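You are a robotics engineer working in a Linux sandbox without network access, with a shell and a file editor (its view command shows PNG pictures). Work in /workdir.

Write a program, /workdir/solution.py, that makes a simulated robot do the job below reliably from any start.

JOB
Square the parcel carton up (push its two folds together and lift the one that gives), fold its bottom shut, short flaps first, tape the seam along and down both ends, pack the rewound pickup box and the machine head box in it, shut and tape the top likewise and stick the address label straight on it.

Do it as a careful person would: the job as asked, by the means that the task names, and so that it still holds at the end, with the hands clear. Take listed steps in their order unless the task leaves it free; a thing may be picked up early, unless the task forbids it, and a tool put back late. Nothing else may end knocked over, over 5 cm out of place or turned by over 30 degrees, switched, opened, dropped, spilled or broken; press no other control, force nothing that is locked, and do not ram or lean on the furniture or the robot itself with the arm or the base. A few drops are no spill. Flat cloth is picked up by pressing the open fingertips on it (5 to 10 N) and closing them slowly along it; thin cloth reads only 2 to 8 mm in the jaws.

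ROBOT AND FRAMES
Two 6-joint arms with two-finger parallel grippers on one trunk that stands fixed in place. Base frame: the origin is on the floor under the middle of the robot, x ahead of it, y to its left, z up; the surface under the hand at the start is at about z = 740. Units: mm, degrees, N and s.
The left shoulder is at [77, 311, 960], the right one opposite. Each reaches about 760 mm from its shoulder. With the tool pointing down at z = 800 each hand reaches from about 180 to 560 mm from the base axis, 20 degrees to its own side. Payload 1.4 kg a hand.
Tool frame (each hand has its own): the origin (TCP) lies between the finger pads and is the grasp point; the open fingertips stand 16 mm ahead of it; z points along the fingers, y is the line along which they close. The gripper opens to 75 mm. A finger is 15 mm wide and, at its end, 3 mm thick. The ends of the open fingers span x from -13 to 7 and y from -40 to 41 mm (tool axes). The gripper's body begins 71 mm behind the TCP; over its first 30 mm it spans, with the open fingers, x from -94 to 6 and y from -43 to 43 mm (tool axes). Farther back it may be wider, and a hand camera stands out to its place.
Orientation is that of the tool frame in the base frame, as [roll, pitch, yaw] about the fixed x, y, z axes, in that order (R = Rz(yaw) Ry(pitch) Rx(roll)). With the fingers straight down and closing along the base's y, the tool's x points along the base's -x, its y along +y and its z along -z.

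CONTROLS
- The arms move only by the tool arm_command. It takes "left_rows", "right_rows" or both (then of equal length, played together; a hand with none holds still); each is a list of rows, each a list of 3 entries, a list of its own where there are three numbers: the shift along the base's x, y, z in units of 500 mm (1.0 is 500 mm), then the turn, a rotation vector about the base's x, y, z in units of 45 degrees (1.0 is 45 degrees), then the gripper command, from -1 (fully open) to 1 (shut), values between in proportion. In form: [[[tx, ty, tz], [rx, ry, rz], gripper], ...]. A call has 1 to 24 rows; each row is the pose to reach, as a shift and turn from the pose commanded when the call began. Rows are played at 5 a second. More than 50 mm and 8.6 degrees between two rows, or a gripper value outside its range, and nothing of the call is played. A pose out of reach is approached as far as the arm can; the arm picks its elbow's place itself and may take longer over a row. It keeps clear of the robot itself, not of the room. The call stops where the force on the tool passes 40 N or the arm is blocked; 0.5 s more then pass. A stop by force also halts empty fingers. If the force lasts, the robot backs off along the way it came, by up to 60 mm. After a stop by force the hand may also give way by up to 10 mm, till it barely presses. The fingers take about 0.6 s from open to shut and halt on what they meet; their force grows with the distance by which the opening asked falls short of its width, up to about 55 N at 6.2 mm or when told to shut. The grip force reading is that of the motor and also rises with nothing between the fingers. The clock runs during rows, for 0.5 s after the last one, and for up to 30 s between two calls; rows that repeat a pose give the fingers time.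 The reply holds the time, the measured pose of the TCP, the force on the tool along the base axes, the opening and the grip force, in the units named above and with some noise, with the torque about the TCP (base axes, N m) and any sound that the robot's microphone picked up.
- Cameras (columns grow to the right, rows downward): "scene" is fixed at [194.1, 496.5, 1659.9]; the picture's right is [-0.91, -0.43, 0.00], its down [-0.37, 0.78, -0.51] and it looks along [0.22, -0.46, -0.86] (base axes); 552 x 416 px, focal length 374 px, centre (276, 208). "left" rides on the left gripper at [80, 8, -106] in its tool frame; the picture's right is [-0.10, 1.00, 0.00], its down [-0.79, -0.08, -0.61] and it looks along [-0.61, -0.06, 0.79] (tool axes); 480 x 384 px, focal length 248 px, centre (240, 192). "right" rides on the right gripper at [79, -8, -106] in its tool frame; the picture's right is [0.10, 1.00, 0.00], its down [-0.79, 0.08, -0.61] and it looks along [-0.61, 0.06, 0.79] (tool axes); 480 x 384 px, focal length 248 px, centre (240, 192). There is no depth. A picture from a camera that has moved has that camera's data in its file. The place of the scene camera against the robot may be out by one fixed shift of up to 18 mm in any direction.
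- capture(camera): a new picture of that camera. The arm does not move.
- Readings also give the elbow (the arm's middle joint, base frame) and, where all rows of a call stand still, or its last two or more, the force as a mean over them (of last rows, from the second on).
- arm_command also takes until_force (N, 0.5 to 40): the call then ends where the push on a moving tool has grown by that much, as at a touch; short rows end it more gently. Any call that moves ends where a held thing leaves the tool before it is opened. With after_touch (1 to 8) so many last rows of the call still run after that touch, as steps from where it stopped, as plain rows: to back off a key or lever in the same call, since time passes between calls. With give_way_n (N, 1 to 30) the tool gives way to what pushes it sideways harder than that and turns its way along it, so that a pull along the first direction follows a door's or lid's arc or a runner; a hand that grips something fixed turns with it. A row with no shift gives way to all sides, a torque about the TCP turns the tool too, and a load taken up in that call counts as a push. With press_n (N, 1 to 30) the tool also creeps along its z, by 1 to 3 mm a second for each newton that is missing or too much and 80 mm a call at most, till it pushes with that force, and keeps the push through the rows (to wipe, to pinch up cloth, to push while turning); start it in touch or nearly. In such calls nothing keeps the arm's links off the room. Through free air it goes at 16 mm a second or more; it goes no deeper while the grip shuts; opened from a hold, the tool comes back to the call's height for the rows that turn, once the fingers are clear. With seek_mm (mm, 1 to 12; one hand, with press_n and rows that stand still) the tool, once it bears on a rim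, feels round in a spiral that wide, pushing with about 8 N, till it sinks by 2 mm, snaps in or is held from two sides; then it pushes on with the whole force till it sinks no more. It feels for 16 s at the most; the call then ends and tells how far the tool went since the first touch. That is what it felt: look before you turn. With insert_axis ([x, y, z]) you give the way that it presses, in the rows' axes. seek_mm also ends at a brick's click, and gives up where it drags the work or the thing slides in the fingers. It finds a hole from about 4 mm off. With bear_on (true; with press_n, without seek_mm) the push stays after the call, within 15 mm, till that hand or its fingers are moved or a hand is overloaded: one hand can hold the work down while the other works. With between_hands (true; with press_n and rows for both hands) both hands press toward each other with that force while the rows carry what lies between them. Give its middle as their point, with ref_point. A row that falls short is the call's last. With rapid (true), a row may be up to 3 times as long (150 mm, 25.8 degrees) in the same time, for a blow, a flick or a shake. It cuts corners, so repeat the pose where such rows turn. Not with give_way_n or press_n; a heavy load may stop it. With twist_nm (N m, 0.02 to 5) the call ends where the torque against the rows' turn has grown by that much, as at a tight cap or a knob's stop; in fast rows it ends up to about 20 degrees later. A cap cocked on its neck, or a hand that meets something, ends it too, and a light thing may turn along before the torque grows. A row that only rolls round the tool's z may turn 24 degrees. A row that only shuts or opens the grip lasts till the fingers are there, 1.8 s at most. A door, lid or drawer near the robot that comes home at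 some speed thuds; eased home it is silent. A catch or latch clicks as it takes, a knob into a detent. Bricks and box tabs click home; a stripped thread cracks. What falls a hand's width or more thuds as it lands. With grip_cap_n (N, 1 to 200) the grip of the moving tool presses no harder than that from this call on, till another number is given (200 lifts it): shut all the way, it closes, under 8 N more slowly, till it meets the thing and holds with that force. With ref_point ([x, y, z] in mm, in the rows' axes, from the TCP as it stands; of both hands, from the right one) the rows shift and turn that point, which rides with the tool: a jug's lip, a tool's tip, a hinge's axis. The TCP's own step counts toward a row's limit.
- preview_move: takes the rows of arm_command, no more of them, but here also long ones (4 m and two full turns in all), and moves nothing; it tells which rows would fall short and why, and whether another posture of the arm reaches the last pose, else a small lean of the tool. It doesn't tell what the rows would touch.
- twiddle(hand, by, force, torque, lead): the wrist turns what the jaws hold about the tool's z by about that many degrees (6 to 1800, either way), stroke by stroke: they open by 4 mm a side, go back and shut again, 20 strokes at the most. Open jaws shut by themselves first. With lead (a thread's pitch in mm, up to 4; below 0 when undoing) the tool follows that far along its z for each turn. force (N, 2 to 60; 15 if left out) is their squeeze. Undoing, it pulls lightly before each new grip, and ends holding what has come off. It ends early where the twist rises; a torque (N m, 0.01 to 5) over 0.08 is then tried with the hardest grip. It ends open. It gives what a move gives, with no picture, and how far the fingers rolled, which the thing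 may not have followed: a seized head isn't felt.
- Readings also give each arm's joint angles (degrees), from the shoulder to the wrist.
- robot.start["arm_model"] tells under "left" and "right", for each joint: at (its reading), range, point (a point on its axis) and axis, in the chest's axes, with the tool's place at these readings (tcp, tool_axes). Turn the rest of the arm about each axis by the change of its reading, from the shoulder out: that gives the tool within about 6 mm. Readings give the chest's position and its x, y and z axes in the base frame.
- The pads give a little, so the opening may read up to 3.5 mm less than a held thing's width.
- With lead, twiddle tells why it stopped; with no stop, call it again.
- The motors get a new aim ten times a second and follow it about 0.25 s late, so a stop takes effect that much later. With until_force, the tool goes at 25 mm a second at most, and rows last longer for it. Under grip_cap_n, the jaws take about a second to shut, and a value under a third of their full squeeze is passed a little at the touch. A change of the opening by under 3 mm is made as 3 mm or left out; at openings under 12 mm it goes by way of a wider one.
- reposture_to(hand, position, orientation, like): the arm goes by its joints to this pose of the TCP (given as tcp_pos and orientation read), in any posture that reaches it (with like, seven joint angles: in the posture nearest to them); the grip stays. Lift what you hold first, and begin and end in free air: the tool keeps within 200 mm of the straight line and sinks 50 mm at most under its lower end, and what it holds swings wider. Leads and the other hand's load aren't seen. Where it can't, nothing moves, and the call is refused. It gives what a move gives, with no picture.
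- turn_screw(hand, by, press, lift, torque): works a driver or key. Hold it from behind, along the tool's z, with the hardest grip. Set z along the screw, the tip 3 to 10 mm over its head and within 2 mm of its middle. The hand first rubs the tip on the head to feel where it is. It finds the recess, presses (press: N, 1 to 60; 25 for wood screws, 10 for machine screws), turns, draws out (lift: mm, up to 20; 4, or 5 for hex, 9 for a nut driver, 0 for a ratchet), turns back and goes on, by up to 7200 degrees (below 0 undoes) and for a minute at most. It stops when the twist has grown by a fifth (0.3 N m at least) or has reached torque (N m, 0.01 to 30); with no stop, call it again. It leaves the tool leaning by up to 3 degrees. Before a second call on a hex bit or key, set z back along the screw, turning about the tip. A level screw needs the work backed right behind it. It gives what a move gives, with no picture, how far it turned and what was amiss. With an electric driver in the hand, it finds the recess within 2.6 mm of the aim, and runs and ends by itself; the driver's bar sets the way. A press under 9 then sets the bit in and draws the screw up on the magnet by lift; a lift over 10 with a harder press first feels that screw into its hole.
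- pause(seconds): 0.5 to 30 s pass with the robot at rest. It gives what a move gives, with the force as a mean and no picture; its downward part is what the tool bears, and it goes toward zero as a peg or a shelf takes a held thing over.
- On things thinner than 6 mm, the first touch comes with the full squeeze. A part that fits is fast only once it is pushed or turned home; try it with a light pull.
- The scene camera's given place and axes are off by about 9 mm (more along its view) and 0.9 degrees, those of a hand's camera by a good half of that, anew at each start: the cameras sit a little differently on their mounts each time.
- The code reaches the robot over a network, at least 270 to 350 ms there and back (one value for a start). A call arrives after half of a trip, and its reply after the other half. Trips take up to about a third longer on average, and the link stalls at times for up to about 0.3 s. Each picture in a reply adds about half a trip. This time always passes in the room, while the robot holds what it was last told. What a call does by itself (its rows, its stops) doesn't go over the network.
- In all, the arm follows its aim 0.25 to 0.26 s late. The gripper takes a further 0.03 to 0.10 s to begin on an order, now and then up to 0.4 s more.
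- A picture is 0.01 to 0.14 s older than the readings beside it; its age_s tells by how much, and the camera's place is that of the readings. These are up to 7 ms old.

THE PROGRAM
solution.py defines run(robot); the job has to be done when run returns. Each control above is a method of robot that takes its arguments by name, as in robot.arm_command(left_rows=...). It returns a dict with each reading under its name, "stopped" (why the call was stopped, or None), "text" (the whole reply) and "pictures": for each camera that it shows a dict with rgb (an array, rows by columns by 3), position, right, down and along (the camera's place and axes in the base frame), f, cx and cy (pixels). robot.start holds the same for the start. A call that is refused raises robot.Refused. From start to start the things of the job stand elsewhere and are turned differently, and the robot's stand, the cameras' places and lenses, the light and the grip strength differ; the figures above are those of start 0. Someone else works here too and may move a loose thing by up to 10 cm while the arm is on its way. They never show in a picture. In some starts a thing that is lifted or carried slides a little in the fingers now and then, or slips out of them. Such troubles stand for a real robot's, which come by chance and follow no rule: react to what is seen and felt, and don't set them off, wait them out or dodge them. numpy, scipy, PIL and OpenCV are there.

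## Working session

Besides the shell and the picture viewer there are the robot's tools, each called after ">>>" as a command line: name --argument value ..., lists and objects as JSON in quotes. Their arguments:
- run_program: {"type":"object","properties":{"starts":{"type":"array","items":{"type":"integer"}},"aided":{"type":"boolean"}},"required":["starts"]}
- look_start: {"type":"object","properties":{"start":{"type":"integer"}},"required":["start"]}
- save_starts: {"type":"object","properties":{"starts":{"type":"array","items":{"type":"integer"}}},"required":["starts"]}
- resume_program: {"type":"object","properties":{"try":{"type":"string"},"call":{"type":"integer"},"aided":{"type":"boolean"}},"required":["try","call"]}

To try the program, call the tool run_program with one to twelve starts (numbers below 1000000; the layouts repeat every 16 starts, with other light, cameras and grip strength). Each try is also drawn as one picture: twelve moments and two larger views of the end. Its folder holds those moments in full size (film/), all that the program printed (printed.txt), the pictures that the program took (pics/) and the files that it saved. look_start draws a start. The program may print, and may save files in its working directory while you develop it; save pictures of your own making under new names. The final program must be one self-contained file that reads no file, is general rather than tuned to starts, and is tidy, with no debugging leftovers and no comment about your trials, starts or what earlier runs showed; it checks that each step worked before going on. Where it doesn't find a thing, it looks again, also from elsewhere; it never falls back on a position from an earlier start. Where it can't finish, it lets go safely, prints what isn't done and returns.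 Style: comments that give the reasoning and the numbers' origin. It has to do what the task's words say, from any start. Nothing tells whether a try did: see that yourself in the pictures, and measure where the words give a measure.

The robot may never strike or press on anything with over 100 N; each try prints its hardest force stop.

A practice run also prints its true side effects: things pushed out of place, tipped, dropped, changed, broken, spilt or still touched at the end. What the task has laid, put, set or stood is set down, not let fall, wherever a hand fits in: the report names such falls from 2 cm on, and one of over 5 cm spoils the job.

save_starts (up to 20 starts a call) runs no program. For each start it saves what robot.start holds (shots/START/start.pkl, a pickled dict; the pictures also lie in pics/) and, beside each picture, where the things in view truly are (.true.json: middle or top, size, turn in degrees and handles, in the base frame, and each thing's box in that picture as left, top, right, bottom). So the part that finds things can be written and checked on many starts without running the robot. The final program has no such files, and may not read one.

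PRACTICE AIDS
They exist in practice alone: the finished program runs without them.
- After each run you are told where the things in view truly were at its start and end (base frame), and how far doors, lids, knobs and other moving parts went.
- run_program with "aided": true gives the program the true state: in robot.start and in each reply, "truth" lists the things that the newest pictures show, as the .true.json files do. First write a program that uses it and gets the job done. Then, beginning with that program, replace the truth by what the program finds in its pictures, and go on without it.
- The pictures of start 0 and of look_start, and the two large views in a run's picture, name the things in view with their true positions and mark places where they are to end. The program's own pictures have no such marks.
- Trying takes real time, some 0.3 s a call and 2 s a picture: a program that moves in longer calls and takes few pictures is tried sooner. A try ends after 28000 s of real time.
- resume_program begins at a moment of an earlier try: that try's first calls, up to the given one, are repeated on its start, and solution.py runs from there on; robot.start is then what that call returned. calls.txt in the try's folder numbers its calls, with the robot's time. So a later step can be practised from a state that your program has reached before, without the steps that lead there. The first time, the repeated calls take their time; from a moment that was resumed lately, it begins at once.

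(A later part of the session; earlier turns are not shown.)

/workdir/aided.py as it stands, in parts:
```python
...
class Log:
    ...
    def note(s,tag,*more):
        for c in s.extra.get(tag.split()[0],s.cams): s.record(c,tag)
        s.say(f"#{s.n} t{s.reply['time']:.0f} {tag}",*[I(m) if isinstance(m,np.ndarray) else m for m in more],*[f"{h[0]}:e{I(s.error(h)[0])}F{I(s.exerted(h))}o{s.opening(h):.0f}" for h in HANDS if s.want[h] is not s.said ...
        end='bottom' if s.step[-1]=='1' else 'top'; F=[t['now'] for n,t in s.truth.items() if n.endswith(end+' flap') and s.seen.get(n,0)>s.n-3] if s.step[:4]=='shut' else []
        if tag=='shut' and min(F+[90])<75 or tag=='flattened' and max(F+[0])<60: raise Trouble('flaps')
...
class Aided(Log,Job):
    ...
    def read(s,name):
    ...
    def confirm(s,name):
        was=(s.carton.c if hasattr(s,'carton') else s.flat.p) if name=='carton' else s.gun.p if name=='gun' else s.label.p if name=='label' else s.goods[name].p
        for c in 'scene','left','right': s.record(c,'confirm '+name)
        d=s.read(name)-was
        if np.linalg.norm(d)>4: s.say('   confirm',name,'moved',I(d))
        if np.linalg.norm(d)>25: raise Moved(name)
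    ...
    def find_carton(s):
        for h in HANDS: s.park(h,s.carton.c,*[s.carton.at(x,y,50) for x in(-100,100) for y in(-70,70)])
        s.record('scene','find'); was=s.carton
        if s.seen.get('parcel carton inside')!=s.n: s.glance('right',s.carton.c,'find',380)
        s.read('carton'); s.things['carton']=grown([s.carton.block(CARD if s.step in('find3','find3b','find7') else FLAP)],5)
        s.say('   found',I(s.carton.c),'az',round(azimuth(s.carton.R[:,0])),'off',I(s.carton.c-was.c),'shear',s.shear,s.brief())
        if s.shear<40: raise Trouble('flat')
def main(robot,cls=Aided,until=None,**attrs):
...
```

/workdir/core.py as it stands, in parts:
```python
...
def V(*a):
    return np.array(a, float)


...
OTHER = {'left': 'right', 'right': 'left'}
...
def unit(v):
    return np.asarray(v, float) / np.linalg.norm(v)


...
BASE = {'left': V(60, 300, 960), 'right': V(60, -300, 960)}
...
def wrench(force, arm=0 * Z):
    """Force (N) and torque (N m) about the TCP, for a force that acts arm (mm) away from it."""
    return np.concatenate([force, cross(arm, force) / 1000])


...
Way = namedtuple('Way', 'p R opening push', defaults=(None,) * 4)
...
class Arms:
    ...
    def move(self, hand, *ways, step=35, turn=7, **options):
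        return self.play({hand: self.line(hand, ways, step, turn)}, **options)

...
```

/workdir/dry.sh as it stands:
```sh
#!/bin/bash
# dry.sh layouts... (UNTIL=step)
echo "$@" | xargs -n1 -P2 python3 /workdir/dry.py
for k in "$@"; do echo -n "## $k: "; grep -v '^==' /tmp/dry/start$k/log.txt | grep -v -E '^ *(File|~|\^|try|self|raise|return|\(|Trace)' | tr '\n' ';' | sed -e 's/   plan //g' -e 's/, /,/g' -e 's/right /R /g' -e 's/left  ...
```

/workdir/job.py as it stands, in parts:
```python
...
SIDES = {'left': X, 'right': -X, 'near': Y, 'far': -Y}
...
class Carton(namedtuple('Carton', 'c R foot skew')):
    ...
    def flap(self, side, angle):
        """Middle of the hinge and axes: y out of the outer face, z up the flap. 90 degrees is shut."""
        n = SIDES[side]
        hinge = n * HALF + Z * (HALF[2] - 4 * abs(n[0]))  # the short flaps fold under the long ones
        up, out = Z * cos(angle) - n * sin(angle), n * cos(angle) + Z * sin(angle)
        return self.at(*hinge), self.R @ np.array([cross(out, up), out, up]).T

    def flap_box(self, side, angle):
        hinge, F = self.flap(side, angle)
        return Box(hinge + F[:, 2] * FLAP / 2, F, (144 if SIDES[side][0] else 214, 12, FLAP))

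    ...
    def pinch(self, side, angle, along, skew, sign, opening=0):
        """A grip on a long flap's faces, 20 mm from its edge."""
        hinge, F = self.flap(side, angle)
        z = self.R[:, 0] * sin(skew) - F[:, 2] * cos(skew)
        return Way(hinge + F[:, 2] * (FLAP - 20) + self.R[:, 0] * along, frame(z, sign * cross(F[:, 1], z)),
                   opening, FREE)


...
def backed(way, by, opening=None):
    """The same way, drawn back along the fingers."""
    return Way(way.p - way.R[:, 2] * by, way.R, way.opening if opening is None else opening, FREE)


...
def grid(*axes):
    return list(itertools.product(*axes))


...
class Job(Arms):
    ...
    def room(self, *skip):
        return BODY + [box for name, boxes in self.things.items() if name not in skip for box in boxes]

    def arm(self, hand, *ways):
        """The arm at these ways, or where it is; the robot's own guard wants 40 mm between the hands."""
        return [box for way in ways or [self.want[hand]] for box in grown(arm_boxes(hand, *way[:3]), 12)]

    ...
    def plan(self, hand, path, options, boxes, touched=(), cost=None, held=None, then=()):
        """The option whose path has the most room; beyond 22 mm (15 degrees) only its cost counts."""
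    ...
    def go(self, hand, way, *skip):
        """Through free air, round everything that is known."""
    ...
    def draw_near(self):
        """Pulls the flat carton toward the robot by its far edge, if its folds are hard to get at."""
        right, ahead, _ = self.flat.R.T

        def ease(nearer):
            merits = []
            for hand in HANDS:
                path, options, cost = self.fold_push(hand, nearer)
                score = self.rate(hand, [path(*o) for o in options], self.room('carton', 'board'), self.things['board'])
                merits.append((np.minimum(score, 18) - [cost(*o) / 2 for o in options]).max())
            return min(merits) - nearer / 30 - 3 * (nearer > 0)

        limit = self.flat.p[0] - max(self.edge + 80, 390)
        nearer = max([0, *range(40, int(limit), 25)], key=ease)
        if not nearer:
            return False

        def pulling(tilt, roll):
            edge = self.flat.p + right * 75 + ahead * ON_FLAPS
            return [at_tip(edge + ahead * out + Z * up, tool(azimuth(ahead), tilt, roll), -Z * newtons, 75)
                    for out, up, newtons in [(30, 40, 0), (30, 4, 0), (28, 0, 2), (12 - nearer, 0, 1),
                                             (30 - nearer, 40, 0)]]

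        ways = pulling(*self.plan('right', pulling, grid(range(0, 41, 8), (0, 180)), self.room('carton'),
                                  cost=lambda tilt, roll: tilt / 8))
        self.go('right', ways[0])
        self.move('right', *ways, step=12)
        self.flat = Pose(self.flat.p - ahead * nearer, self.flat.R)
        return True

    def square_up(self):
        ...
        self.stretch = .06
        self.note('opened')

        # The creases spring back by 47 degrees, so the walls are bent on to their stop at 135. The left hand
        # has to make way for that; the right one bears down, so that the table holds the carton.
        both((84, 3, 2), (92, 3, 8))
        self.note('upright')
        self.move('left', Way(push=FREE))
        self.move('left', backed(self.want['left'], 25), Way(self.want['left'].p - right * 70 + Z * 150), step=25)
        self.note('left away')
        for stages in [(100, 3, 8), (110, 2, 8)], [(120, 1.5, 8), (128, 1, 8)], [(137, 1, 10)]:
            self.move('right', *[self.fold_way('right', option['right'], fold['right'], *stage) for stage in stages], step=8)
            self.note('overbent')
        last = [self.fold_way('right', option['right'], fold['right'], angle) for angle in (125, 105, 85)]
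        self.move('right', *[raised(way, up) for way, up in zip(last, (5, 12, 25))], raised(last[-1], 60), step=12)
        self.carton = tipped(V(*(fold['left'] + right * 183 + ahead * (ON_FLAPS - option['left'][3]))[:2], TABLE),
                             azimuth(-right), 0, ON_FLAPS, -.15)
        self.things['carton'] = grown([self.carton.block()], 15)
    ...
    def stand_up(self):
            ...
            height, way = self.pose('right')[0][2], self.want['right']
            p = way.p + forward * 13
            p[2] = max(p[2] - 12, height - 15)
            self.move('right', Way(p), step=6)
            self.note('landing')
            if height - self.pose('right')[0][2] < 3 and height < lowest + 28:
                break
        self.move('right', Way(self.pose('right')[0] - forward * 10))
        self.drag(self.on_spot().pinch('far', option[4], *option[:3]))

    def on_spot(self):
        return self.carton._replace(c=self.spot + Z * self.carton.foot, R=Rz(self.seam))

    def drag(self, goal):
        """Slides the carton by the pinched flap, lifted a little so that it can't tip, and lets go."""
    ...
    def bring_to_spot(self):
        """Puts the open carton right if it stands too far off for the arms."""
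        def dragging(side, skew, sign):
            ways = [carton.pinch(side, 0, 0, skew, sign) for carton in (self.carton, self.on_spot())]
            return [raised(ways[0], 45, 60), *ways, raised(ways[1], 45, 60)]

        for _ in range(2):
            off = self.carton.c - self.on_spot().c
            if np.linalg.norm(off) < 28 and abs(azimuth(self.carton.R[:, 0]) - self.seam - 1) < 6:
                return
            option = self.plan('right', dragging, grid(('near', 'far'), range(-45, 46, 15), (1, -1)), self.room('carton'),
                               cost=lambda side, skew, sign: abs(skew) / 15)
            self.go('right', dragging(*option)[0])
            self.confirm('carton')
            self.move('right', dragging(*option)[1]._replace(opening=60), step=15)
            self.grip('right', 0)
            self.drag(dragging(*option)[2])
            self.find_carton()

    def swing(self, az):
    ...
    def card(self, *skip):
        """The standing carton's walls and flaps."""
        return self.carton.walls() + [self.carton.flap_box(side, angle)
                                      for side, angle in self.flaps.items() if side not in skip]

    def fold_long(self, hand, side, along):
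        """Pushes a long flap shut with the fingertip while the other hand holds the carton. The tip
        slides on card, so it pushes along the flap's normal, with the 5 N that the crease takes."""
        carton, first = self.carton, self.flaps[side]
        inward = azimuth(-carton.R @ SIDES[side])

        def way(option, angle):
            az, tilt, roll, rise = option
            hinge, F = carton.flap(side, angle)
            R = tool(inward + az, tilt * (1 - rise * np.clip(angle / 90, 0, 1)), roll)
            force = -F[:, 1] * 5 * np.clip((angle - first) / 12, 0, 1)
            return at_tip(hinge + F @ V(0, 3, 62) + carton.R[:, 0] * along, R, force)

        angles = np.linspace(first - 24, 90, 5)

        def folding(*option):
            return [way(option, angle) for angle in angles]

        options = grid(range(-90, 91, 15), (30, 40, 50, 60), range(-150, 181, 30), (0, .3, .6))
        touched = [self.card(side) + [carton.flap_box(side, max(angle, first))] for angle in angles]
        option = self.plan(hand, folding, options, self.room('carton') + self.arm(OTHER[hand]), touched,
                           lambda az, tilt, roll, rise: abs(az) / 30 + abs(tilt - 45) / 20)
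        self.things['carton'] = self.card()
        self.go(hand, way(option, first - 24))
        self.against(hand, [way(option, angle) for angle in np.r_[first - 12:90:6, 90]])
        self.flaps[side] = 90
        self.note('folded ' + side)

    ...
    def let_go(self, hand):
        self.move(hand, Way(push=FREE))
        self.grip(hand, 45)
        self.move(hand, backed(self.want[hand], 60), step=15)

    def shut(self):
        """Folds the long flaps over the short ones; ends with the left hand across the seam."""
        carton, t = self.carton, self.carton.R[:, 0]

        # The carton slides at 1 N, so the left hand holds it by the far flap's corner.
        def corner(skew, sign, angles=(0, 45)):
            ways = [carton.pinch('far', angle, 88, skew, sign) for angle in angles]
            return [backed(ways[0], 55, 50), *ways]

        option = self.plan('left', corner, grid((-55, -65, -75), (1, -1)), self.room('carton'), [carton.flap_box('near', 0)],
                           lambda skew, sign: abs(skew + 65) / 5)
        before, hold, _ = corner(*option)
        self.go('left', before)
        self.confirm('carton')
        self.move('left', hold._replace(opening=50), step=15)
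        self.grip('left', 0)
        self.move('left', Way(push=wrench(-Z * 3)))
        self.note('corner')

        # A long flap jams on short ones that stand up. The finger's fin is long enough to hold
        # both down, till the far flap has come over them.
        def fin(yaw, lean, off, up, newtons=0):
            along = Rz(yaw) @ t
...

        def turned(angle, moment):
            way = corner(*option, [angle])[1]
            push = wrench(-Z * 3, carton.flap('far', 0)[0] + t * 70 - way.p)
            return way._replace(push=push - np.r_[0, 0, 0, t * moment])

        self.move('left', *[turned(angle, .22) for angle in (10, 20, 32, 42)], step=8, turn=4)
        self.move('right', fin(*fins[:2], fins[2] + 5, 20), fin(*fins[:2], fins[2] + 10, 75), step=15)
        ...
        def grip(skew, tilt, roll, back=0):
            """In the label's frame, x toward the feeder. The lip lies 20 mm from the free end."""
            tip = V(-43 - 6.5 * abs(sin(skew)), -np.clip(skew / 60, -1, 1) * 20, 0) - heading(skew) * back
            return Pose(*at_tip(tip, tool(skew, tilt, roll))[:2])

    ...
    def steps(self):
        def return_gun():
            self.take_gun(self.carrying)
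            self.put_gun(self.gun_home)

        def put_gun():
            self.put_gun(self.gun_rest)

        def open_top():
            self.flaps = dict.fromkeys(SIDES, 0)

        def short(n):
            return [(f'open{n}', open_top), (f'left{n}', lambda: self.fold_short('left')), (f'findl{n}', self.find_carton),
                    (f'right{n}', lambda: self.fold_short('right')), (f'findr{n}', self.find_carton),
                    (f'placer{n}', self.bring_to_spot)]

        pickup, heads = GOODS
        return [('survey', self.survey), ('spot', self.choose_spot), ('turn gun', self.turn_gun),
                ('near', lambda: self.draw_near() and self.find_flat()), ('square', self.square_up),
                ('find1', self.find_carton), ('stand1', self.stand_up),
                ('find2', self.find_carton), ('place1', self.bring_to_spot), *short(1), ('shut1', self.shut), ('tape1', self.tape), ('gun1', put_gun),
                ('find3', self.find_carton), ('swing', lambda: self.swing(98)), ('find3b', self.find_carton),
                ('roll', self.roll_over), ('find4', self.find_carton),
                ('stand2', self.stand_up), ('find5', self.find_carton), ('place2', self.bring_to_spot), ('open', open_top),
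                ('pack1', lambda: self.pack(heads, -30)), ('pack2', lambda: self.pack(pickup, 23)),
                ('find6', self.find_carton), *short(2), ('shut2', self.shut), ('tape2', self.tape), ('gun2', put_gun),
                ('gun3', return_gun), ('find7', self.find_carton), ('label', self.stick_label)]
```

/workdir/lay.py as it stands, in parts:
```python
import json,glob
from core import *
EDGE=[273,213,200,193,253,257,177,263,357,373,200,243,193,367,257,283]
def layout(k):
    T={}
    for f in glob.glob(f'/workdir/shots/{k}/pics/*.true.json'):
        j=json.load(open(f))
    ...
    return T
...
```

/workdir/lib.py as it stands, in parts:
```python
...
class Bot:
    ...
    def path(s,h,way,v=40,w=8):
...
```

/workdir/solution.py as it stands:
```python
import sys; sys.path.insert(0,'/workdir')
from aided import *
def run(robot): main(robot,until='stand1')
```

```bash
cd /workdir; python3 - <<'E'
s=open('job.py').read()
s=s.replace('''    def fold_long(self, hand, side, along):''','''    def bending(self, side, angle, along, skew, sign, moment):
        """Turns a long flap in a pinch, with the crease's moment (N m), and holds the carton down by its hinge."""
        way, (hinge, F) = self.carton.pinch(side, angle, along, skew, sign), self.carton.flap(side, 0)
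        return way._replace(push=wrench(-Z * 3, hinge + self.carton.R[:, 0] * along * .8 - way.p)
                            + np.r_[0, 0, 0, F[:, 0] * moment])

    def flare(self, side):
        """A long flap that leans in by 2.5 degrees stops the short ones dead, so one that has been
        pinched is bent outward. It springs back to about a third."""
        def flaring(*option):
            ways = [self.carton.pinch(side, angle, *option) for angle in (0, -32, -10)]
            return [backed(ways[0], 50, 50), *ways, backed(ways[-1], 50, 45)]

        hand = 'left' if side == 'far' else 'right'
        options = grid((75,), range(-75, -29, 15), (1, -1)) if side == 'far' else grid((0, -50), range(-45, 46, 15), (1, -1))
        self.things['carton'] = self.card()
        option = self.plan(hand, flaring, options, self.room('carton') + self.arm(OTHER[hand]), self.card(side))
        self.go(hand, flaring(*option)[0])
        self.confirm('carton')
        self.move(hand, *[way._replace(opening=50) for way in flaring(*option)[:2]], step=15)
        self.grip(hand, 0)
        self.move(hand, *[self.bending(side, angle, *option, moment) for angle, moment in
                          [(0, 0), (-10, -.2), (-20, -.24), (-32, -.26)]], step=8, turn=4)
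        self.note('flared')
        self.move(hand, self.bending(side, -10, *option, 0), turn=6)
        self.let_go(hand)
        self.flaps[side] = -8
        self.things['carton'] = self.card()

    def fold_long(self, hand, side, along):''')
s=s.replace('''        def turned(angle, moment):
            way = corner(*option, [angle])[1]
            push = wrench(-Z * 3, carton.flap('far', 0)[0] + t * 70 - way.p)
            return way._replace(push=push - np.r_[0, 0, 0, t * moment])

        self.move('left', *[turned(angle, .22) for angle in (10, 20, 32, 42)], step=8, turn=4)''','''        def turned(angle, moment):
            return self.bending('far', angle, 88, *option, moment)

        self.move('left', *[turned(angle, .22) for angle in (10, 20, 32, 42)], step=8, turn=4)''')
s=s.replace('''        def corner(skew, sign, angles=(0, 45)):
            ways = [carton.pinch('far', angle, 88, skew, sign) for angle in angles]''','''        def corner(skew, sign):
            ways = [self.carton.pinch('far', angle, 88, skew, sign) for angle in (self.flaps['far'], 45)]''')
s=s.replace('''        before, hold, _ = corner(*option)
        self.go('left', before)
        self.confirm('carton')
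        self.move('left', hold._replace(opening=50), step=15)''','''        self.go('left', corner(*option)[0])
        self.confirm('carton')
        carton, t = self.carton, self.carton.R[:, 0]
        self.move('left', *[way._replace(opening=50) for way in corner(*option)[:2]], step=15)''')
s=s.replace('''        carton, t = self.carton, self.carton.R[:, 0]

        # The carton slides at 1 N''','''        # The carton slides at 1 N''')
s=s.replace("self.room('carton'), [carton.flap_box('near', 0)],\n                           lambda skew, sign: abs(skew + 65) / 5)","self.room('carton'),\n                           [self.carton.flap_box('near', 0)], lambda skew, sign: abs(skew + 65) / 5)")
# dragging by the far flap only; it is flared afterwards
s=s.replace('''        def dragging(side, skew, sign):
            ways = [carton.pinch(side, 0, 0, skew, sign) for carton in (self.carton, self.on_spot())]''','''        def dragging(side, skew, sign):
            ways = [carton.pinch(side, self.flaps[side], 0, skew, sign) for carton in (self.carton, self.on_spot())]''')
s=s.replace('''            self.drag(dragging(*option)[2])
            self.find_carton()''','''            self.drag(dragging(*option)[2])
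            self.pinched.add(option[0])
            self.find_carton()''')
s=s.replace('''        self.drag(self.on_spot().pinch('far', option[4], *option[:3]))
''','''        goal = self.on_spot().pinch('far', option[4], *option[:3])
        self.drag(goal._replace(p=goal.p - forward * 15))
        self.flaps, self.pinched = dict.fromkeys(SIDES, 0), {'far'}
''')
s=s.replace('''        def open_top():
            self.flaps = dict.fromkeys(SIDES, 0)

        def short(n):
            return [(f'open{n}', open_top), (f'left{n}',''','''        def flare():
            for side in sorted(self.pinched):
                self.flare(side)
                self.pinched.remove(side)
            self.find_carton()

        def short(n):
            return [(f'flare{n}', flare), (f'left{n}',''')
s=s.replace(" ('open', open_top),\n","\n")
open('job.py','w').write(s)
E
sed -i "s/until='stand1'/until='tape1'/" solution.py; UNTIL=right1 SC=16 ./dry.sh 0 3 8 9 13 12
```

```text
## 0:    drawn to [435 -114 740];L pushing (24,0,-90,0) 3;U;U;U;U;U;U;U;U;U;U;L flaring (75,-30,1) 16;

## 3: R stand (0,-15,-1,44,8) 13;L flaring (75,-30,1) 16;

## 8:    drawn to [447 -208 740];U;U;L flaring (75,-60,1) 11;

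## 9:    drawn to [461 -171 740];U;U;L flaring (75,-60,1) 11;

## 13:    drawn to [452 -21 740];L pushing (24,-18,-90,-30) 14;L flaring (75,-60,1) 11;

## 12: L flaring (75,-60,1) 11;
```

```bash
cd /workdir; grep -B1 UNREACH /tmp/dry/start0/log.txt | cut -c1-120 | head -30; grep -B1 UNREACH /tmp/dry/start8/log.txt | cut -c1-120
```

```text
   plan left pushing (24, 0, -90, 0) 3
  UNREACHABLE left 47 48 [-25 76 27 74 -24 -7] 2.0
  UNREACHABLE left 0 6 [-25 76 29 72 -24 -8] 2.0
  UNREACHABLE left 1 3 [-27 80 31 65 -24 -10] 3.0
  UNREACHABLE left 1 3 [-28 80 31 65 -24 -10] 3.0
  UNREACHABLE left 0 3 [-28 80 31 65 -24 -10] 3.0
  UNREACHABLE left 0 2 [-28 80 31 65 -24 -10] 3.0
  UNREACHABLE left 0 2 [-28 80 31 65 -24 -10] 3.0
  UNREACHABLE left 9 14 [-28 79 30 67 -24 -10] 3.0
  UNREACHABLE left 6 7 [-22 74 14 89 -42 -6] -5.0
== find1 call 59 t166 real 6
  UNREACHABLE left 0 40 [-21 72 16 88 -41 -6] -0.0
== stand1 call 65 t177 real 5
  UNREACHABLE right 3 4 [39 43 40 89 -15 -90] -1.0
== find2 call 78 t207 real 5
  UNREACHABLE right 0 39 [37 41 42 89 -15 -88] -1.0
```

```bash
cd /workdir; python3 - <<'E'
s=open('job.py').read()
s=s.replace("""        self.move('left', backed(self.want['left'], 25), Way(self.want['left'].p - right * 70 + Z * 150), step=25)
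""","""        away = self.want['left'].p + unit((BASE['left'] - self.want['left'].p) * V(1, 1, 0)) * 70 - right * 40 + Z * 130
        self.move('left', backed(self.want['left'], 25), Way(away), step=25)
""")
open('job.py','w').write(s)
E
cat > solution.py <<'E'
import sys,os; sys.path.insert(0,'/workdir')
from aided import *
def run(robot): main(robot,quick=int(os.getcwd().split('start')[-1]) not in (3,6,12,14))
E
```

```text
(no output)
```

>>> run_program --starts '[0,1,2,4,6,8,9,10,12,13,14,15]' --aided true

```text
start 0: the program ran to its end; ended at 410 s after 221 calls; force stops 0; side effects: parcel left bottom is still touched; parcel back bottom is still touched; picture: runs/079_start0/film.png
truly, at the start (base frame, mm): rewound pickup box middle [609.0, 105.0, 772.0], turned -174.0 degrees; parcel carton inside top [478.0, -128.0, 818.0], turned -108.0 degrees; machine head box middle [600.0, 195.0, 769.0], turned -174.0 degrees; address label middle [450.0, 135.0, 827.0], turned 96.0 degrees; parcel carton back bottom flap middle [390.0, -257.0, 751.0], turned to 0.0 degrees (shut 90.0, open 0.0); parcel carton front bottom flap middle [436.0, -114.0, 742.0], turned to 0.0 degrees (shut 90.0, open 0.0); parcel carton left bottom flap middle [450.0, -82.0, 748.0], turned to 0.0 degrees (shut 90.0, open 0.0); parcel carton back wall middle [474.0, -284.0, 751.0], turned to 178.0 degrees (shut 90.0, open 0.0); parcel carton left wall middle [531.0, -108.0, 748.0], turned to 2.0 degrees (shut 90.0, open 0.0); label feeder middle [424.0, 132.0, 789.0], turned 96.0 degrees; parcel carton back top flap middle [559.0, -311.0, 751.0], turned to 0.0 degrees (shut 90.0, open 0.0); parcel carton front top flap middle [605.0, -169.0, 742.0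], turned to 0.0 degrees (shut 90.0, open 0.0); parcel carton left top flap middle [612.0, -134.0, 748.0], turned to 0.0 degrees (shut 90.0, open 0.0); olive work board middle [517.0, 141.0, 746.0], turned 96.0 degrees
truly, at the end (base frame, mm): parcel carton middle [349.0, -184.0, 866.0], turned -33.0 degrees; rewound pickup box middle [609.0, 105.0, 772.0], turned -174.0 degrees; parcel carton inside top [391.0, -119.0, 911.0], turned -33.0 degrees; machine head box middle [600.0, 195.0, 769.0], turned -174.0 degrees; address label middle [450.0, 135.0, 827.0], turned 96.0 degrees; parcel carton left bottom flap middle [331.0, -82.0, 912.0], turned to 92.0 degrees (shut 90.0, open 0.0); parcel carton front bottom flap middle [350.0, -183.0, 955.0], turned to 1.4 degrees (shut 90.0, open 0.0); parcel carton back bottom flap middle [417.0, -90.0, 917.0], turned to 90.3 degrees (shut 90.0, open 0.0); parcel carton left wall middle [300.0, -60.0, 866.0], turned to 87.4 degrees (shut 90.0, open 0.0); parcel carton back wall middle [438.0, -58.0, 866.0], turned to 92.6 degrees (shut 90.0, open 0.0); parcel carton right bottom flap middle [456.0, -160.0, 913.0], turned to 90.0 degrees (shut 90.0, open 0.0); parcel carton left top flap middle [300.0, -61.0, 781.0], turned to 1.3 degrees (shut 90.0, open 0.0); parcel carton front top flap middle [349.0, -184.0, 778.0], turned to 0.5 degrees (shut 90.0, open 0.0); parcel carton back top flap middle [436.0, -61.0, 778.0], turned to 4.6 degrees (shut 90.0, open 0.0); parcel carton right wall middle [488.0, -182.0, 866.0], turned to 87.4 degrees (shut 90.0, open 0.0); label feeder middle [424.0, 132.0, 789.0], turned 96.0 degrees
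truly, parts that move: parcel carton back bottom flap turns from 90 (shut) to 0 (open) degrees: 0 at the start, -18 to 90.3 on the way, 90.3 at the end; parcel carton front bottom flap turns from 90 (shut) to 0 (open) degrees: 0 at the start, -2.1 to 11.9 on the way, 1.4 at the end; parcel carton left bottom flap turns from 90 (shut) to 0 (open) degrees: 0 at the start, 0 to 121.8 on the way, 92 at the end; parcel carton back wall turns from 90 (shut) to 0 (open) degrees: 178 at the start, 45 to 178 on the way, 92.6 at the end; parcel carton left wall turns from 90 (shut) to 0 (open) degrees: 2 at the start, 2 to 135 on the way, 87.4 at the end; parcel carton back top flap turns from 90 (shut) to 0 (open) degrees: 0 at the start, -5.9 to 8.7 on the way, 4.6 at the end; parcel carton front top flap turns from 90 (shut) to 0 (open) degrees: 0 at the start, -7.4 to 6.8 on the way, 0.5 at the end; parcel carton left top flap turns from 90 (shut) to 0 (open) degrees: 0 at the start, 0 to 1.4 on the way, 1.3 at the end
failed in shut1

start 1: the program ran to its end; ended at 109 s after 68 calls; force stops 0; side effects: none; picture: runs/079_start1/film.png
truly, at the start (base frame, mm): rewound pickup box middle [526.0, 109.0, 772.0], turned -144.0 degrees; parcel carton inside top [356.0, -224.0, 818.0], turned -83.0 degrees; machine head box middle [473.0, 182.0, 769.0], turned -144.0 degrees; address label middle [374.0, 55.0, 827.0], turned 126.0 degrees; parcel carton left bottom flap middle [311.0, -195.0, 748.0], turned to 0.0 degrees (shut 90.0, open 0.0); parcel carton left wall middle [395.0, -184.0, 748.0], turned to 2.0 degrees (shut 90.0, open 0.0); parcel carton front bottom flap middle [312.0, -230.0, 742.0], turned to 0.0 degrees (shut 90.0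, open 0.0); parcel carton left top flap middle [480.0, -173.0, 748.0], turned to 0.0 degrees (shut 90.0, open 0.0); parcel carton front top flap middle [488.0, -207.0, 742.0], turned to 0.0 degrees (shut 90.0, open 0.0); parcel carton back bottom flap middle [331.0, -379.0, 751.0], turned to 0.0 degrees (shut 90.0, open 0.0); parcel carton back wall middle [419.0, -367.0, 751.0], turned to 178.0 degrees (shut 90.0, open 0.0); label feeder middle [353.0, 40.0, 789.0], turned 126.0 degrees; parcel carton back top flap middle [507.0, -356.0, 751.0], turned to 0.0 degrees (shut 90.0, open 0.0); olive work board middle [428.0, 94.0, 746.0], turned 126.0 degrees; carton leaflet middle [738.0, -289.0, 873.0], turned -91.0 degrees
truly, at the end (base frame, mm): parcel carton middle [367.0, -168.0, 748.0], turned -75.0 degrees; rewound pickup box middle [526.0, 109.0, 772.0], turned -144.0 degrees; parcel carton inside top [325.0, -185.0, 825.0], turned -75.0 degrees; machine head box middle [473.0, 182.0, 769.0], turned -144.0 degrees; address label middle [374.0, 55.0, 827.0], turned 126.0 degrees; parcel carton back bottom flap middle [318.0, -324.0, 813.0], turned to 0.0 degrees (shut 90.0, open 0.0); parcel carton back wall middle [403.0, -301.0, 813.0], turned to 152.6 degrees (shut 90.0, open 0.0); parcel carton right bottom flap middle [333.0, -364.0, 772.0], turned to 0.3 degrees (shut 90.0, open 0.0); parcel carton back top flap middle [489.0, -277.0, 813.0], turned to 0.0 degrees (shut 90.0, open 0.0); parcel carton left bottom flap middle [274.0, -151.0, 789.0], turned to 0.0 degrees (shut 90.0, open 0.0); parcel carton front bottom flap middle [281.0, -192.0, 749.0], turned to 0.6 degrees (shut 90.0, open 0.0); parcel carton left wall middle [356.0, -128.0, 789.0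], turned to 27.4 degrees (shut 90.0, open 0.0); label feeder middle [352.0, 40.0, 789.0], turned 126.0 degrees; olive work board middle [428.0, 94.0, 746.0], turned 126.0 degrees; parcel carton left top flap middle [438.0, -106.0, 789.0], turned to 0.1 degrees (shut 90.0, open 0.0); parcel carton front top flap middle [453.0, -145.0, 748.0], turned to 0.1 degrees (shut 90.0, open 0.0)
truly, parts that move: parcel carton left bottom flap turns from 90 (shut) to 0 (open) degrees: 0 at the start, 0 to 0 on the way, 0 at the end; parcel carton left wall turns from 90 (shut) to 0 (open) degrees: 2 at the start, 2 to 81.5 on the way, 27.4 at the end; parcel carton front bottom flap turns from 90 (shut) to 0 (open) degrees: 0 at the start, 0 to 0.6 on the way, 0.6 at the end; parcel carton left top flap turns from 90 (shut) to 0 (open) degrees: 0 at the start, 0 to 0.1 on the way, 0.1 at the end; parcel carton front top flap turns from 90 (shut) to 0 (open) degrees: 0 at the start, 0 to 0.1 on the way, 0.1 at the end; parcel carton back bottom flap turns from 90 (shut) to 0 (open) degrees: 0 at the start, 0 to 0 on the way, 0 at the end; parcel carton back wall turns from 90 (shut) to 0 (open) degrees: 178 at the start, 98.5 to 178 on the way, 152.6 at the end; parcel carton back top flap turns from 90 (shut) to 0 (open) degrees: 0 at the start, 0 to 0 on the way, 0 at the end
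failed in find1

start 2: the program ran to its end; ended at 113 s after 70 calls; force stops 1, the hardest at 42 N; side effects: none; picture: runs/079_start2/film.png
truly, at the start (base frame, mm): rewound pickup box middle [447.0, 72.0, 772.0], turned 86.0 degrees; parcel carton inside top [395.0, -196.0, 818.0], turned -125.0 degrees; machine head box middle [537.0, 66.0, 769.0], turned 86.0 degrees; address label middle [502.0, 223.0, 827.0], turned -4.0 degrees; parcel carton front bottom flap middle [359.0, -170.0, 742.0], turned to 0.0 degrees (shut 90.0, open 0.0); parcel carton left bottom flap middle [382.0, -144.0, 748.0], turned to 0.0 degrees (shut 90.0, open 0.0); parcel carton back bottom flap middle [273.0, -294.0, 751.0], turned to 0.0 degrees (shut 90.0, open 0.0); parcel carton left wall middle [451.0, -192.0, 748.0], turned to 2.0 degrees (shut 90.0, open 0.0); parcel carton back wall middle [346.0, -344.0, 751.0], turned to 178.0 degrees (shut 90.0, open 0.0); label feeder middle [504.0, 249.0, 789.0], turned -4.0 degrees; parcel carton left top flap middle [521.0, -241.0, 748.0], turned to 0.0 degrees (shut 90.0, open 0.0); parcel carton front top flap middle [504.0, -272.0, 742.0], turned to 0.0 degrees (shut 90.0, open 0.0); parcel carton back top flap middle [419.0, -395.0, 751.0], turned to 0.0 degrees (shut 90.0, open 0.0); olive work board middle [498.0, 157.0, 746.0], turned -4.0 degrees
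truly, at the end (base frame, mm): parcel carton middle [460.0, -151.0, 742.0], turned -117.0 degrees; rewound pickup box middle [447.0, 72.0, 772.0], turned 86.0 degrees; parcel carton inside top [420.0, -130.0, 818.0], turned -117.0 degrees; machine head box middle [537.0, 66.0, 769.0], turned 86.0 degrees; address label middle [502.0, 224.0, 827.0], turned -4.0 degrees; parcel carton back wall middle [408.0, -250.0, 845.0], turned to 138.5 degrees (shut 90.0, open 0.0); parcel carton back bottom flap middle [329.0, -209.0, 846.0], turned to -1.1 degrees (shut 90.0, open 0.0); parcel carton left bottom flap middle [410.0, -63.0, 794.0], turned to 1.6 degrees (shut 90.0, open 0.0); parcel carton back top flap middle [487.0, -291.0, 845.0], turned to 0.2 degrees (shut 90.0, open 0.0); parcel carton right wall middle [383.0, -299.0, 792.0], turned to 41.5 degrees (shut 90.0, open 0.0); parcel carton right bottom flap middle [307.0, -260.0, 792.0], turned to 0.0 degrees (shut 90.0, open 0.0); parcel carton left wall middle [485.0, -102.0, 795.0], turned to 41.5 degrees (shut 90.0, open 0.0); parcel carton front bottom flap middle [381.0, -110.0, 742.0], turned to 0.5 degrees (shut 90.0, open 0.0); parcel carton left top flap middle [561.0, -141.0, 795.0], turned to 0.0 degrees (shut 90.0, open 0.0); parcel carton front top flap middle [539.0, -192.0, 742.0], turned to 0.1 degrees (shut 90.0, open 0.0); olive work board middle [498.0, 157.0, 746.0], turned -4.0 degrees
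truly, parts that move: parcel carton front bottom flap turns from 90 (shut) to 0 (open) degrees: 0 at the start, 0 to 0.5 on the way, 0.5 at the end; parcel carton left bottom flap turns from 90 (shut) to 0 (open) degrees: 0 at the start, 0 to 7.2 on the way, 1.6 at the end; parcel carton back bottom flap turns from 90 (shut) to 0 (open) degrees: 0 at the start, -1.1 to 0 on the way, -1.1 at the end; parcel carton left wall turns from 90 (shut) to 0 (open) degrees: 2 at the start, 2 to 93.1 on the way, 41.5 at the end; parcel carton back wall turns from 90 (shut) to 0 (open) degrees: 178 at the start, 86.9 to 178 on the way, 138.5 at the end; parcel carton left top flap turns from 90 (shut) to 0 (open) degrees: 0 at the start, 0 to 0 on the way, 0 at the end; parcel carton front top flap turns from 90 (shut) to 0 (open) degrees: 0 at the start, 0 to 0.1 on the way, 0.1 at the end; parcel carton back top flap turns from 90 (shut) to 0 (open) degrees: 0 at the start, 0 to 0.2 on the way, 0.2 at the end
failed in square

start 4: the program ran to its end; ended at 81 s after 50 calls; force stops 0; side effects: parcel back is still touched; picture: runs/079_start4/film.png
truly, at the start (base frame, mm): parcel carton middle [458.0, -96.0, 742.0], turned -78.0 degrees; rewound pickup box middle [414.0, 144.0, 772.0], turned 111.0 degrees; parcel carton inside top [414.0, -105.0, 818.0], turned -78.0 degrees; machine head box middle [498.0, 176.0, 769.0], turned 111.0 degrees; address label middle [401.0, 305.0, 827.0], turned 21.0 degrees; parcel carton left bottom flap middle [368.0, -79.0, 748.0], turned to 0.0 degrees (shut 90.0, open 0.0); parcel carton front bottom flap middle [371.0, -114.0, 742.0], turned to 0.0 degrees (shut 90.0, open 0.0); parcel carton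 left wall middle [451.0, -62.0, 748.0], turned to 2.0 degrees (shut 90.0, open 0.0); parcel carton back bottom flap middle [401.0, -261.0, 751.0], turned to 0.0 degrees (shut 90.0, open 0.0); label feeder middle [392.0, 329.0, 789.0], turned 21.0 degrees; olive work board middle [425.0, 242.0, 746.0], turned 21.0 degrees; parcel carton back wall middle [488.0, -243.0, 751.0], turned to 178.0 degrees (shut 90.0, open 0.0); parcel carton left top flap middle [534.0, -44.0, 748.0], turned to 0.0 degrees (shut 90.0, open 0.0); parcel carton front top flap middle [545.0, -78.0, 742.0], turned to 0.0 degrees (shut 90.0, open 0.0); parcel carton back top flap middle [575.0, -225.0, 751.0], turned to 0.0 degrees (shut 90.0, open 0.0); red tape gun middle [441.0, -420.0, 769.0], turned -7.0 degrees
truly, at the end (base frame, mm): parcel carton middle [451.0, -58.0, 742.0], turned -78.0 degrees; rewound pickup box middle [414.0, 144.0, 772.0], turned 111.0 degrees; parcel carton inside top [407.0, -67.0, 818.0], turned -78.0 degrees; machine head box middle [498.0, 176.0, 769.0], turned 111.0 degrees; address label middle [401.0, 305.0, 827.0], turned 21.0 degrees; parcel carton right wall middle [489.0, -239.0, 744.0], turned to 2.0 degrees (shut 90.0, open 0.0); parcel carton left wall middle [444.0, -23.0, 748.0], turned to 2.0 degrees (shut 90.0, open 0.0); parcel carton back wall middle [482.0, -204.0, 751.0], turned to 178.0 degrees (shut 90.0, open 0.0); parcel carton right bottom flap middle [406.0, -256.0, 744.0], turned to -0.0 degrees (shut 90.0, open 0.0); parcel carton right top flap middle [573.0, -221.0, 744.0], turned to -0.0 degrees (shut 90.0, open 0.0); parcel carton left bottom flap middle [360.0, -41.0, 748.0], turned to 0.0 degrees (shut 90.0, open 0.0);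 parcel carton left top flap middle [527.0, -6.0, 748.0], turned to 0.0 degrees (shut 90.0, open 0.0); parcel carton back bottom flap middle [395.0, -223.0, 751.0], turned to 0.0 degrees (shut 90.0, open 0.0); parcel carton back top flap middle [569.0, -186.0, 751.0], turned to 0.0 degrees (shut 90.0, open 0.0); parcel carton front bottom flap middle [364.0, -76.0, 742.0], turned to 0.0 degrees (shut 90.0, open 0.0); parcel carton front top flap middle [538.0, -39.0, 742.0], turned to 0.1 degrees (shut 90.0, open 0.0)
truly, parts that move: parcel carton left bottom flap turns from 90 (shut) to 0 (open) degrees: 0 at the start, 0 to 0 on the way, 0 at the end; parcel carton front bottom flap turns from 90 (shut) to 0 (open) degrees: 0 at the start, 0 to 0 on the way, 0 at the end; parcel carton left wall turns from 90 (shut) to 0 (open) degrees: 2 at the start, 2 to 2.3 on the way, 2 at the end; parcel carton back bottom flap turns from 90 (shut) to 0 (open) degrees: 0 at the start, 0 to 0 on the way, 0 at the end; parcel carton back wall turns from 90 (shut) to 0 (open) degrees: 178 at the start, 177.7 to 178 on the way, 178 at the end; parcel carton left top flap turns from 90 (shut) to 0 (open) degrees: 0 at the start, 0 to 0 on the way, 0 at the end; parcel carton front top flap turns from 90 (shut) to 0 (open) degrees: 0 at the start, 0 to 0.1 on the way, 0.1 at the end; parcel carton back top flap turns from 90 (shut) to 0 (open) degrees: 0 at the start, 0 to 0 on the way, 0 at the end
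failed in square

start 6: the program ran to its end; ended at 478 s after 263 calls; force stops 0; side effects: parcel back bottom is still touched; picture: runs/079_start6/film.png
truly, at the start (base frame, mm): parcel carton middle [381.0, -53.0, 742.0], turned -95.0 degrees; rewound pickup box middle [420.0, 296.0, 772.0], turned 6.0 degrees; parcel carton inside top [337.0, -49.0, 818.0], turned -95.0 degrees; machine head box middle [429.0, 206.0, 769.0], turned 6.0 degrees; address label middle [579.0, 266.0, 827.0], turned -84.0 degrees; parcel carton front bottom flap middle [293.0, -46.0, 742.0], turned to 0.0 degrees (shut 90.0, open 0.0); parcel carton left bottom flap middle [300.0, -11.0, 748.0], turned to 0.0 degrees (shut 90.0, open 0.0); parcel carton back bottom flap middle [280.0, -195.0, 751.0], turned to 0.0 degrees (shut 90.0, open 0.0); parcel carton left wall middle [384.0, -18.0, 748.0], turned to 2.0 degrees (shut 90.0, open 0.0); parcel carton back wall middle [369.0, -202.0, 751.0], turned to 178.0 degrees (shut 90.0, open 0.0); parcel carton front top flap middle [470.0, -60.0, 742.0], turned to 0.0 degrees (shut 90.0, open 0.0); parcel carton left top flap middle [469.0, -25.0, 748.0], turned to 0.0 degrees (shut 90.0, open 0.0); parcel carton back top flap middle [457.0, -210.0, 751.0], turned to 0.0 degrees (shut 90.0, open 0.0); olive work board middle [512.0, 260.0, 746.0], turned -84.0 degrees; label feeder middle [605.0, 269.0, 789.0], turned -84.0 degrees; carton leaflet middle [691.0, -92.0, 873.0], turned -88.0 degrees
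truly, at the end (base frame, mm): parcel carton middle [346.0, -156.0, 866.0], turned -38.0 degrees; rewound pickup box middle [420.0, 296.0, 772.0], turned 6.0 degrees; parcel carton inside top [393.0, -95.0, 911.0], turned -38.0 degrees; machine head box middle [429.0, 206.0, 769.0], turned 6.0 degrees; address label middle [579.0, 266.0, 827.0], turned -84.0 degrees; parcel carton left bottom flap middle [336.0, -53.0, 913.0], turned to 90.0 degrees (shut 90.0, open 0.0); parcel carton front bottom flap middle [346.0, -155.0, 955.0], turned to 1.4 degrees (shut 90.0, open 0.0); parcel carton left wall middle [307.0, -28.0, 866.0], turned to 87.4 degrees (shut 90.0, open 0.0); parcel carton back bottom flap middle [422.0, -68.0, 917.0], turned to 90.3 degrees (shut 90.0, open 0.0); parcel carton back wall middle [445.0, -38.0, 866.0], turned to 92.6 degrees (shut 90.0, open 0.0); parcel carton right bottom flap middle [455.0, -141.0, 913.0], turned to 90.0 degrees (shut 90.0, open 0.0); parcel carton front top flap middle [346.0, -155.0, 778.0], turned to 0.5 degrees (shut 90.0, open 0.0); parcel carton right wall middle [484.0, -166.0, 866.0], turned to 87.4 degrees (shut 90.0, open 0.0); parcel carton right top flap middle [484.0, -166.0, 781.0], turned to 0.1 degrees (shut 90.0, open 0.0); carton leaflet middle [691.0, -92.0, 873.0], turned -88.0 degrees; olive work board middle [512.0, 260.0, 746.0], turned -84.0 degrees
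truly, parts that move: parcel carton front bottom flap turns from 90 (shut) to 0 (open) degrees: 0 at the start, -3.1 to 11.6 on the way, 1.4 at the end; parcel carton left bottom flap turns from 90 (shut) to 0 (open) degrees: 0 at the start, 0 to 122.7 on the way, 90 at the end; parcel carton back bottom flap turns from 90 (shut) to 0 (open) degrees: 0 at the start, -24.5 to 90.3 on the way, 90.3 at the end; parcel carton left wall turns from 90 (shut) to 0 (open) degrees: 2 at the start, 2 to 135 on the way, 87.4 at the end; parcel carton back wall turns from 90 (shut) to 0 (open) degrees: 178 at the start, 45 to 178 on the way, 92.6 at the end; parcel carton front top flap turns from 90 (shut) to 0 (open) degrees: 0 at the start, -7.3 to 11.2 on the way, 0.5 at the end; parcel carton left top flap turns from 90 (shut) to 0 (open) degrees: 0 at the start, 0 to 0 on the way, 0 at the end; parcel carton back top flap turns from 90 (shut) to 0 (open) degrees: 0 at the start, -1 to 8.6 on the way, 8.6 at the end
failed in shut1

start 8: the program ran to its end; ended at 452 s after 236 calls; force stops 0; side effects: parcel back bottom is still touched; picture: runs/079_start8/film.png
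truly, at the start (base frame, mm): rewound pickup box middle [594.0, 130.0, 772.0], turned 28.0 degrees; parcel carton inside top [512.0, -234.0, 818.0], turned -112.0 degrees; machine head box middle [635.0, 50.0, 769.0], turned 28.0 degrees; address label middle [752.0, 162.0, 827.0], turned -62.0 degrees; parcel carton front bottom flap middle [471.0, -217.0, 742.0], turned to 0.0 degrees (shut 90.0, open 0.0); parcel carton back bottom flap middle [415.0, -356.0, 751.0], turned to 0.0 degrees (shut 90.0, open 0.0); parcel carton left bottom flap middle [488.0, -186.0, 748.0], turned to 0.0 degrees (shut 90.0, open 0.0); parcel carton right bottom flap middle [405.0, -390.0, 744.0], turned to -0.0 degrees (shut 90.0, open 0.0); parcel carton back wall middle [497.0, -389.0, 751.0], turned to 178.0 degrees (shut 90.0, open 0.0); parcel carton left wall middle [567.0, -218.0, 748.0], turned to 2.0 degrees (shut 90.0, open 0.0); parcel carton right wall middle [484.0, -422.0, 744.0], turned to 2.0 degrees (shut 90.0, open 0.0); parcel carton left top flap middle [645.0, -250.0, 748.0], turned to 0.0 degrees (shut 90.0, open 0.0); parcel carton front top flap middle [636.0, -284.0, 742.0], turned to 0.0 degrees (shut 90.0, open 0.0); parcel carton back top flap middle [580.0, -423.0, 751.0], turned to 0.0 degrees (shut 90.0, open 0.0); parcel carton right top flap middle [563.0, -454.0, 744.0], turned to -0.0 degrees (shut 90.0, open 0.0)
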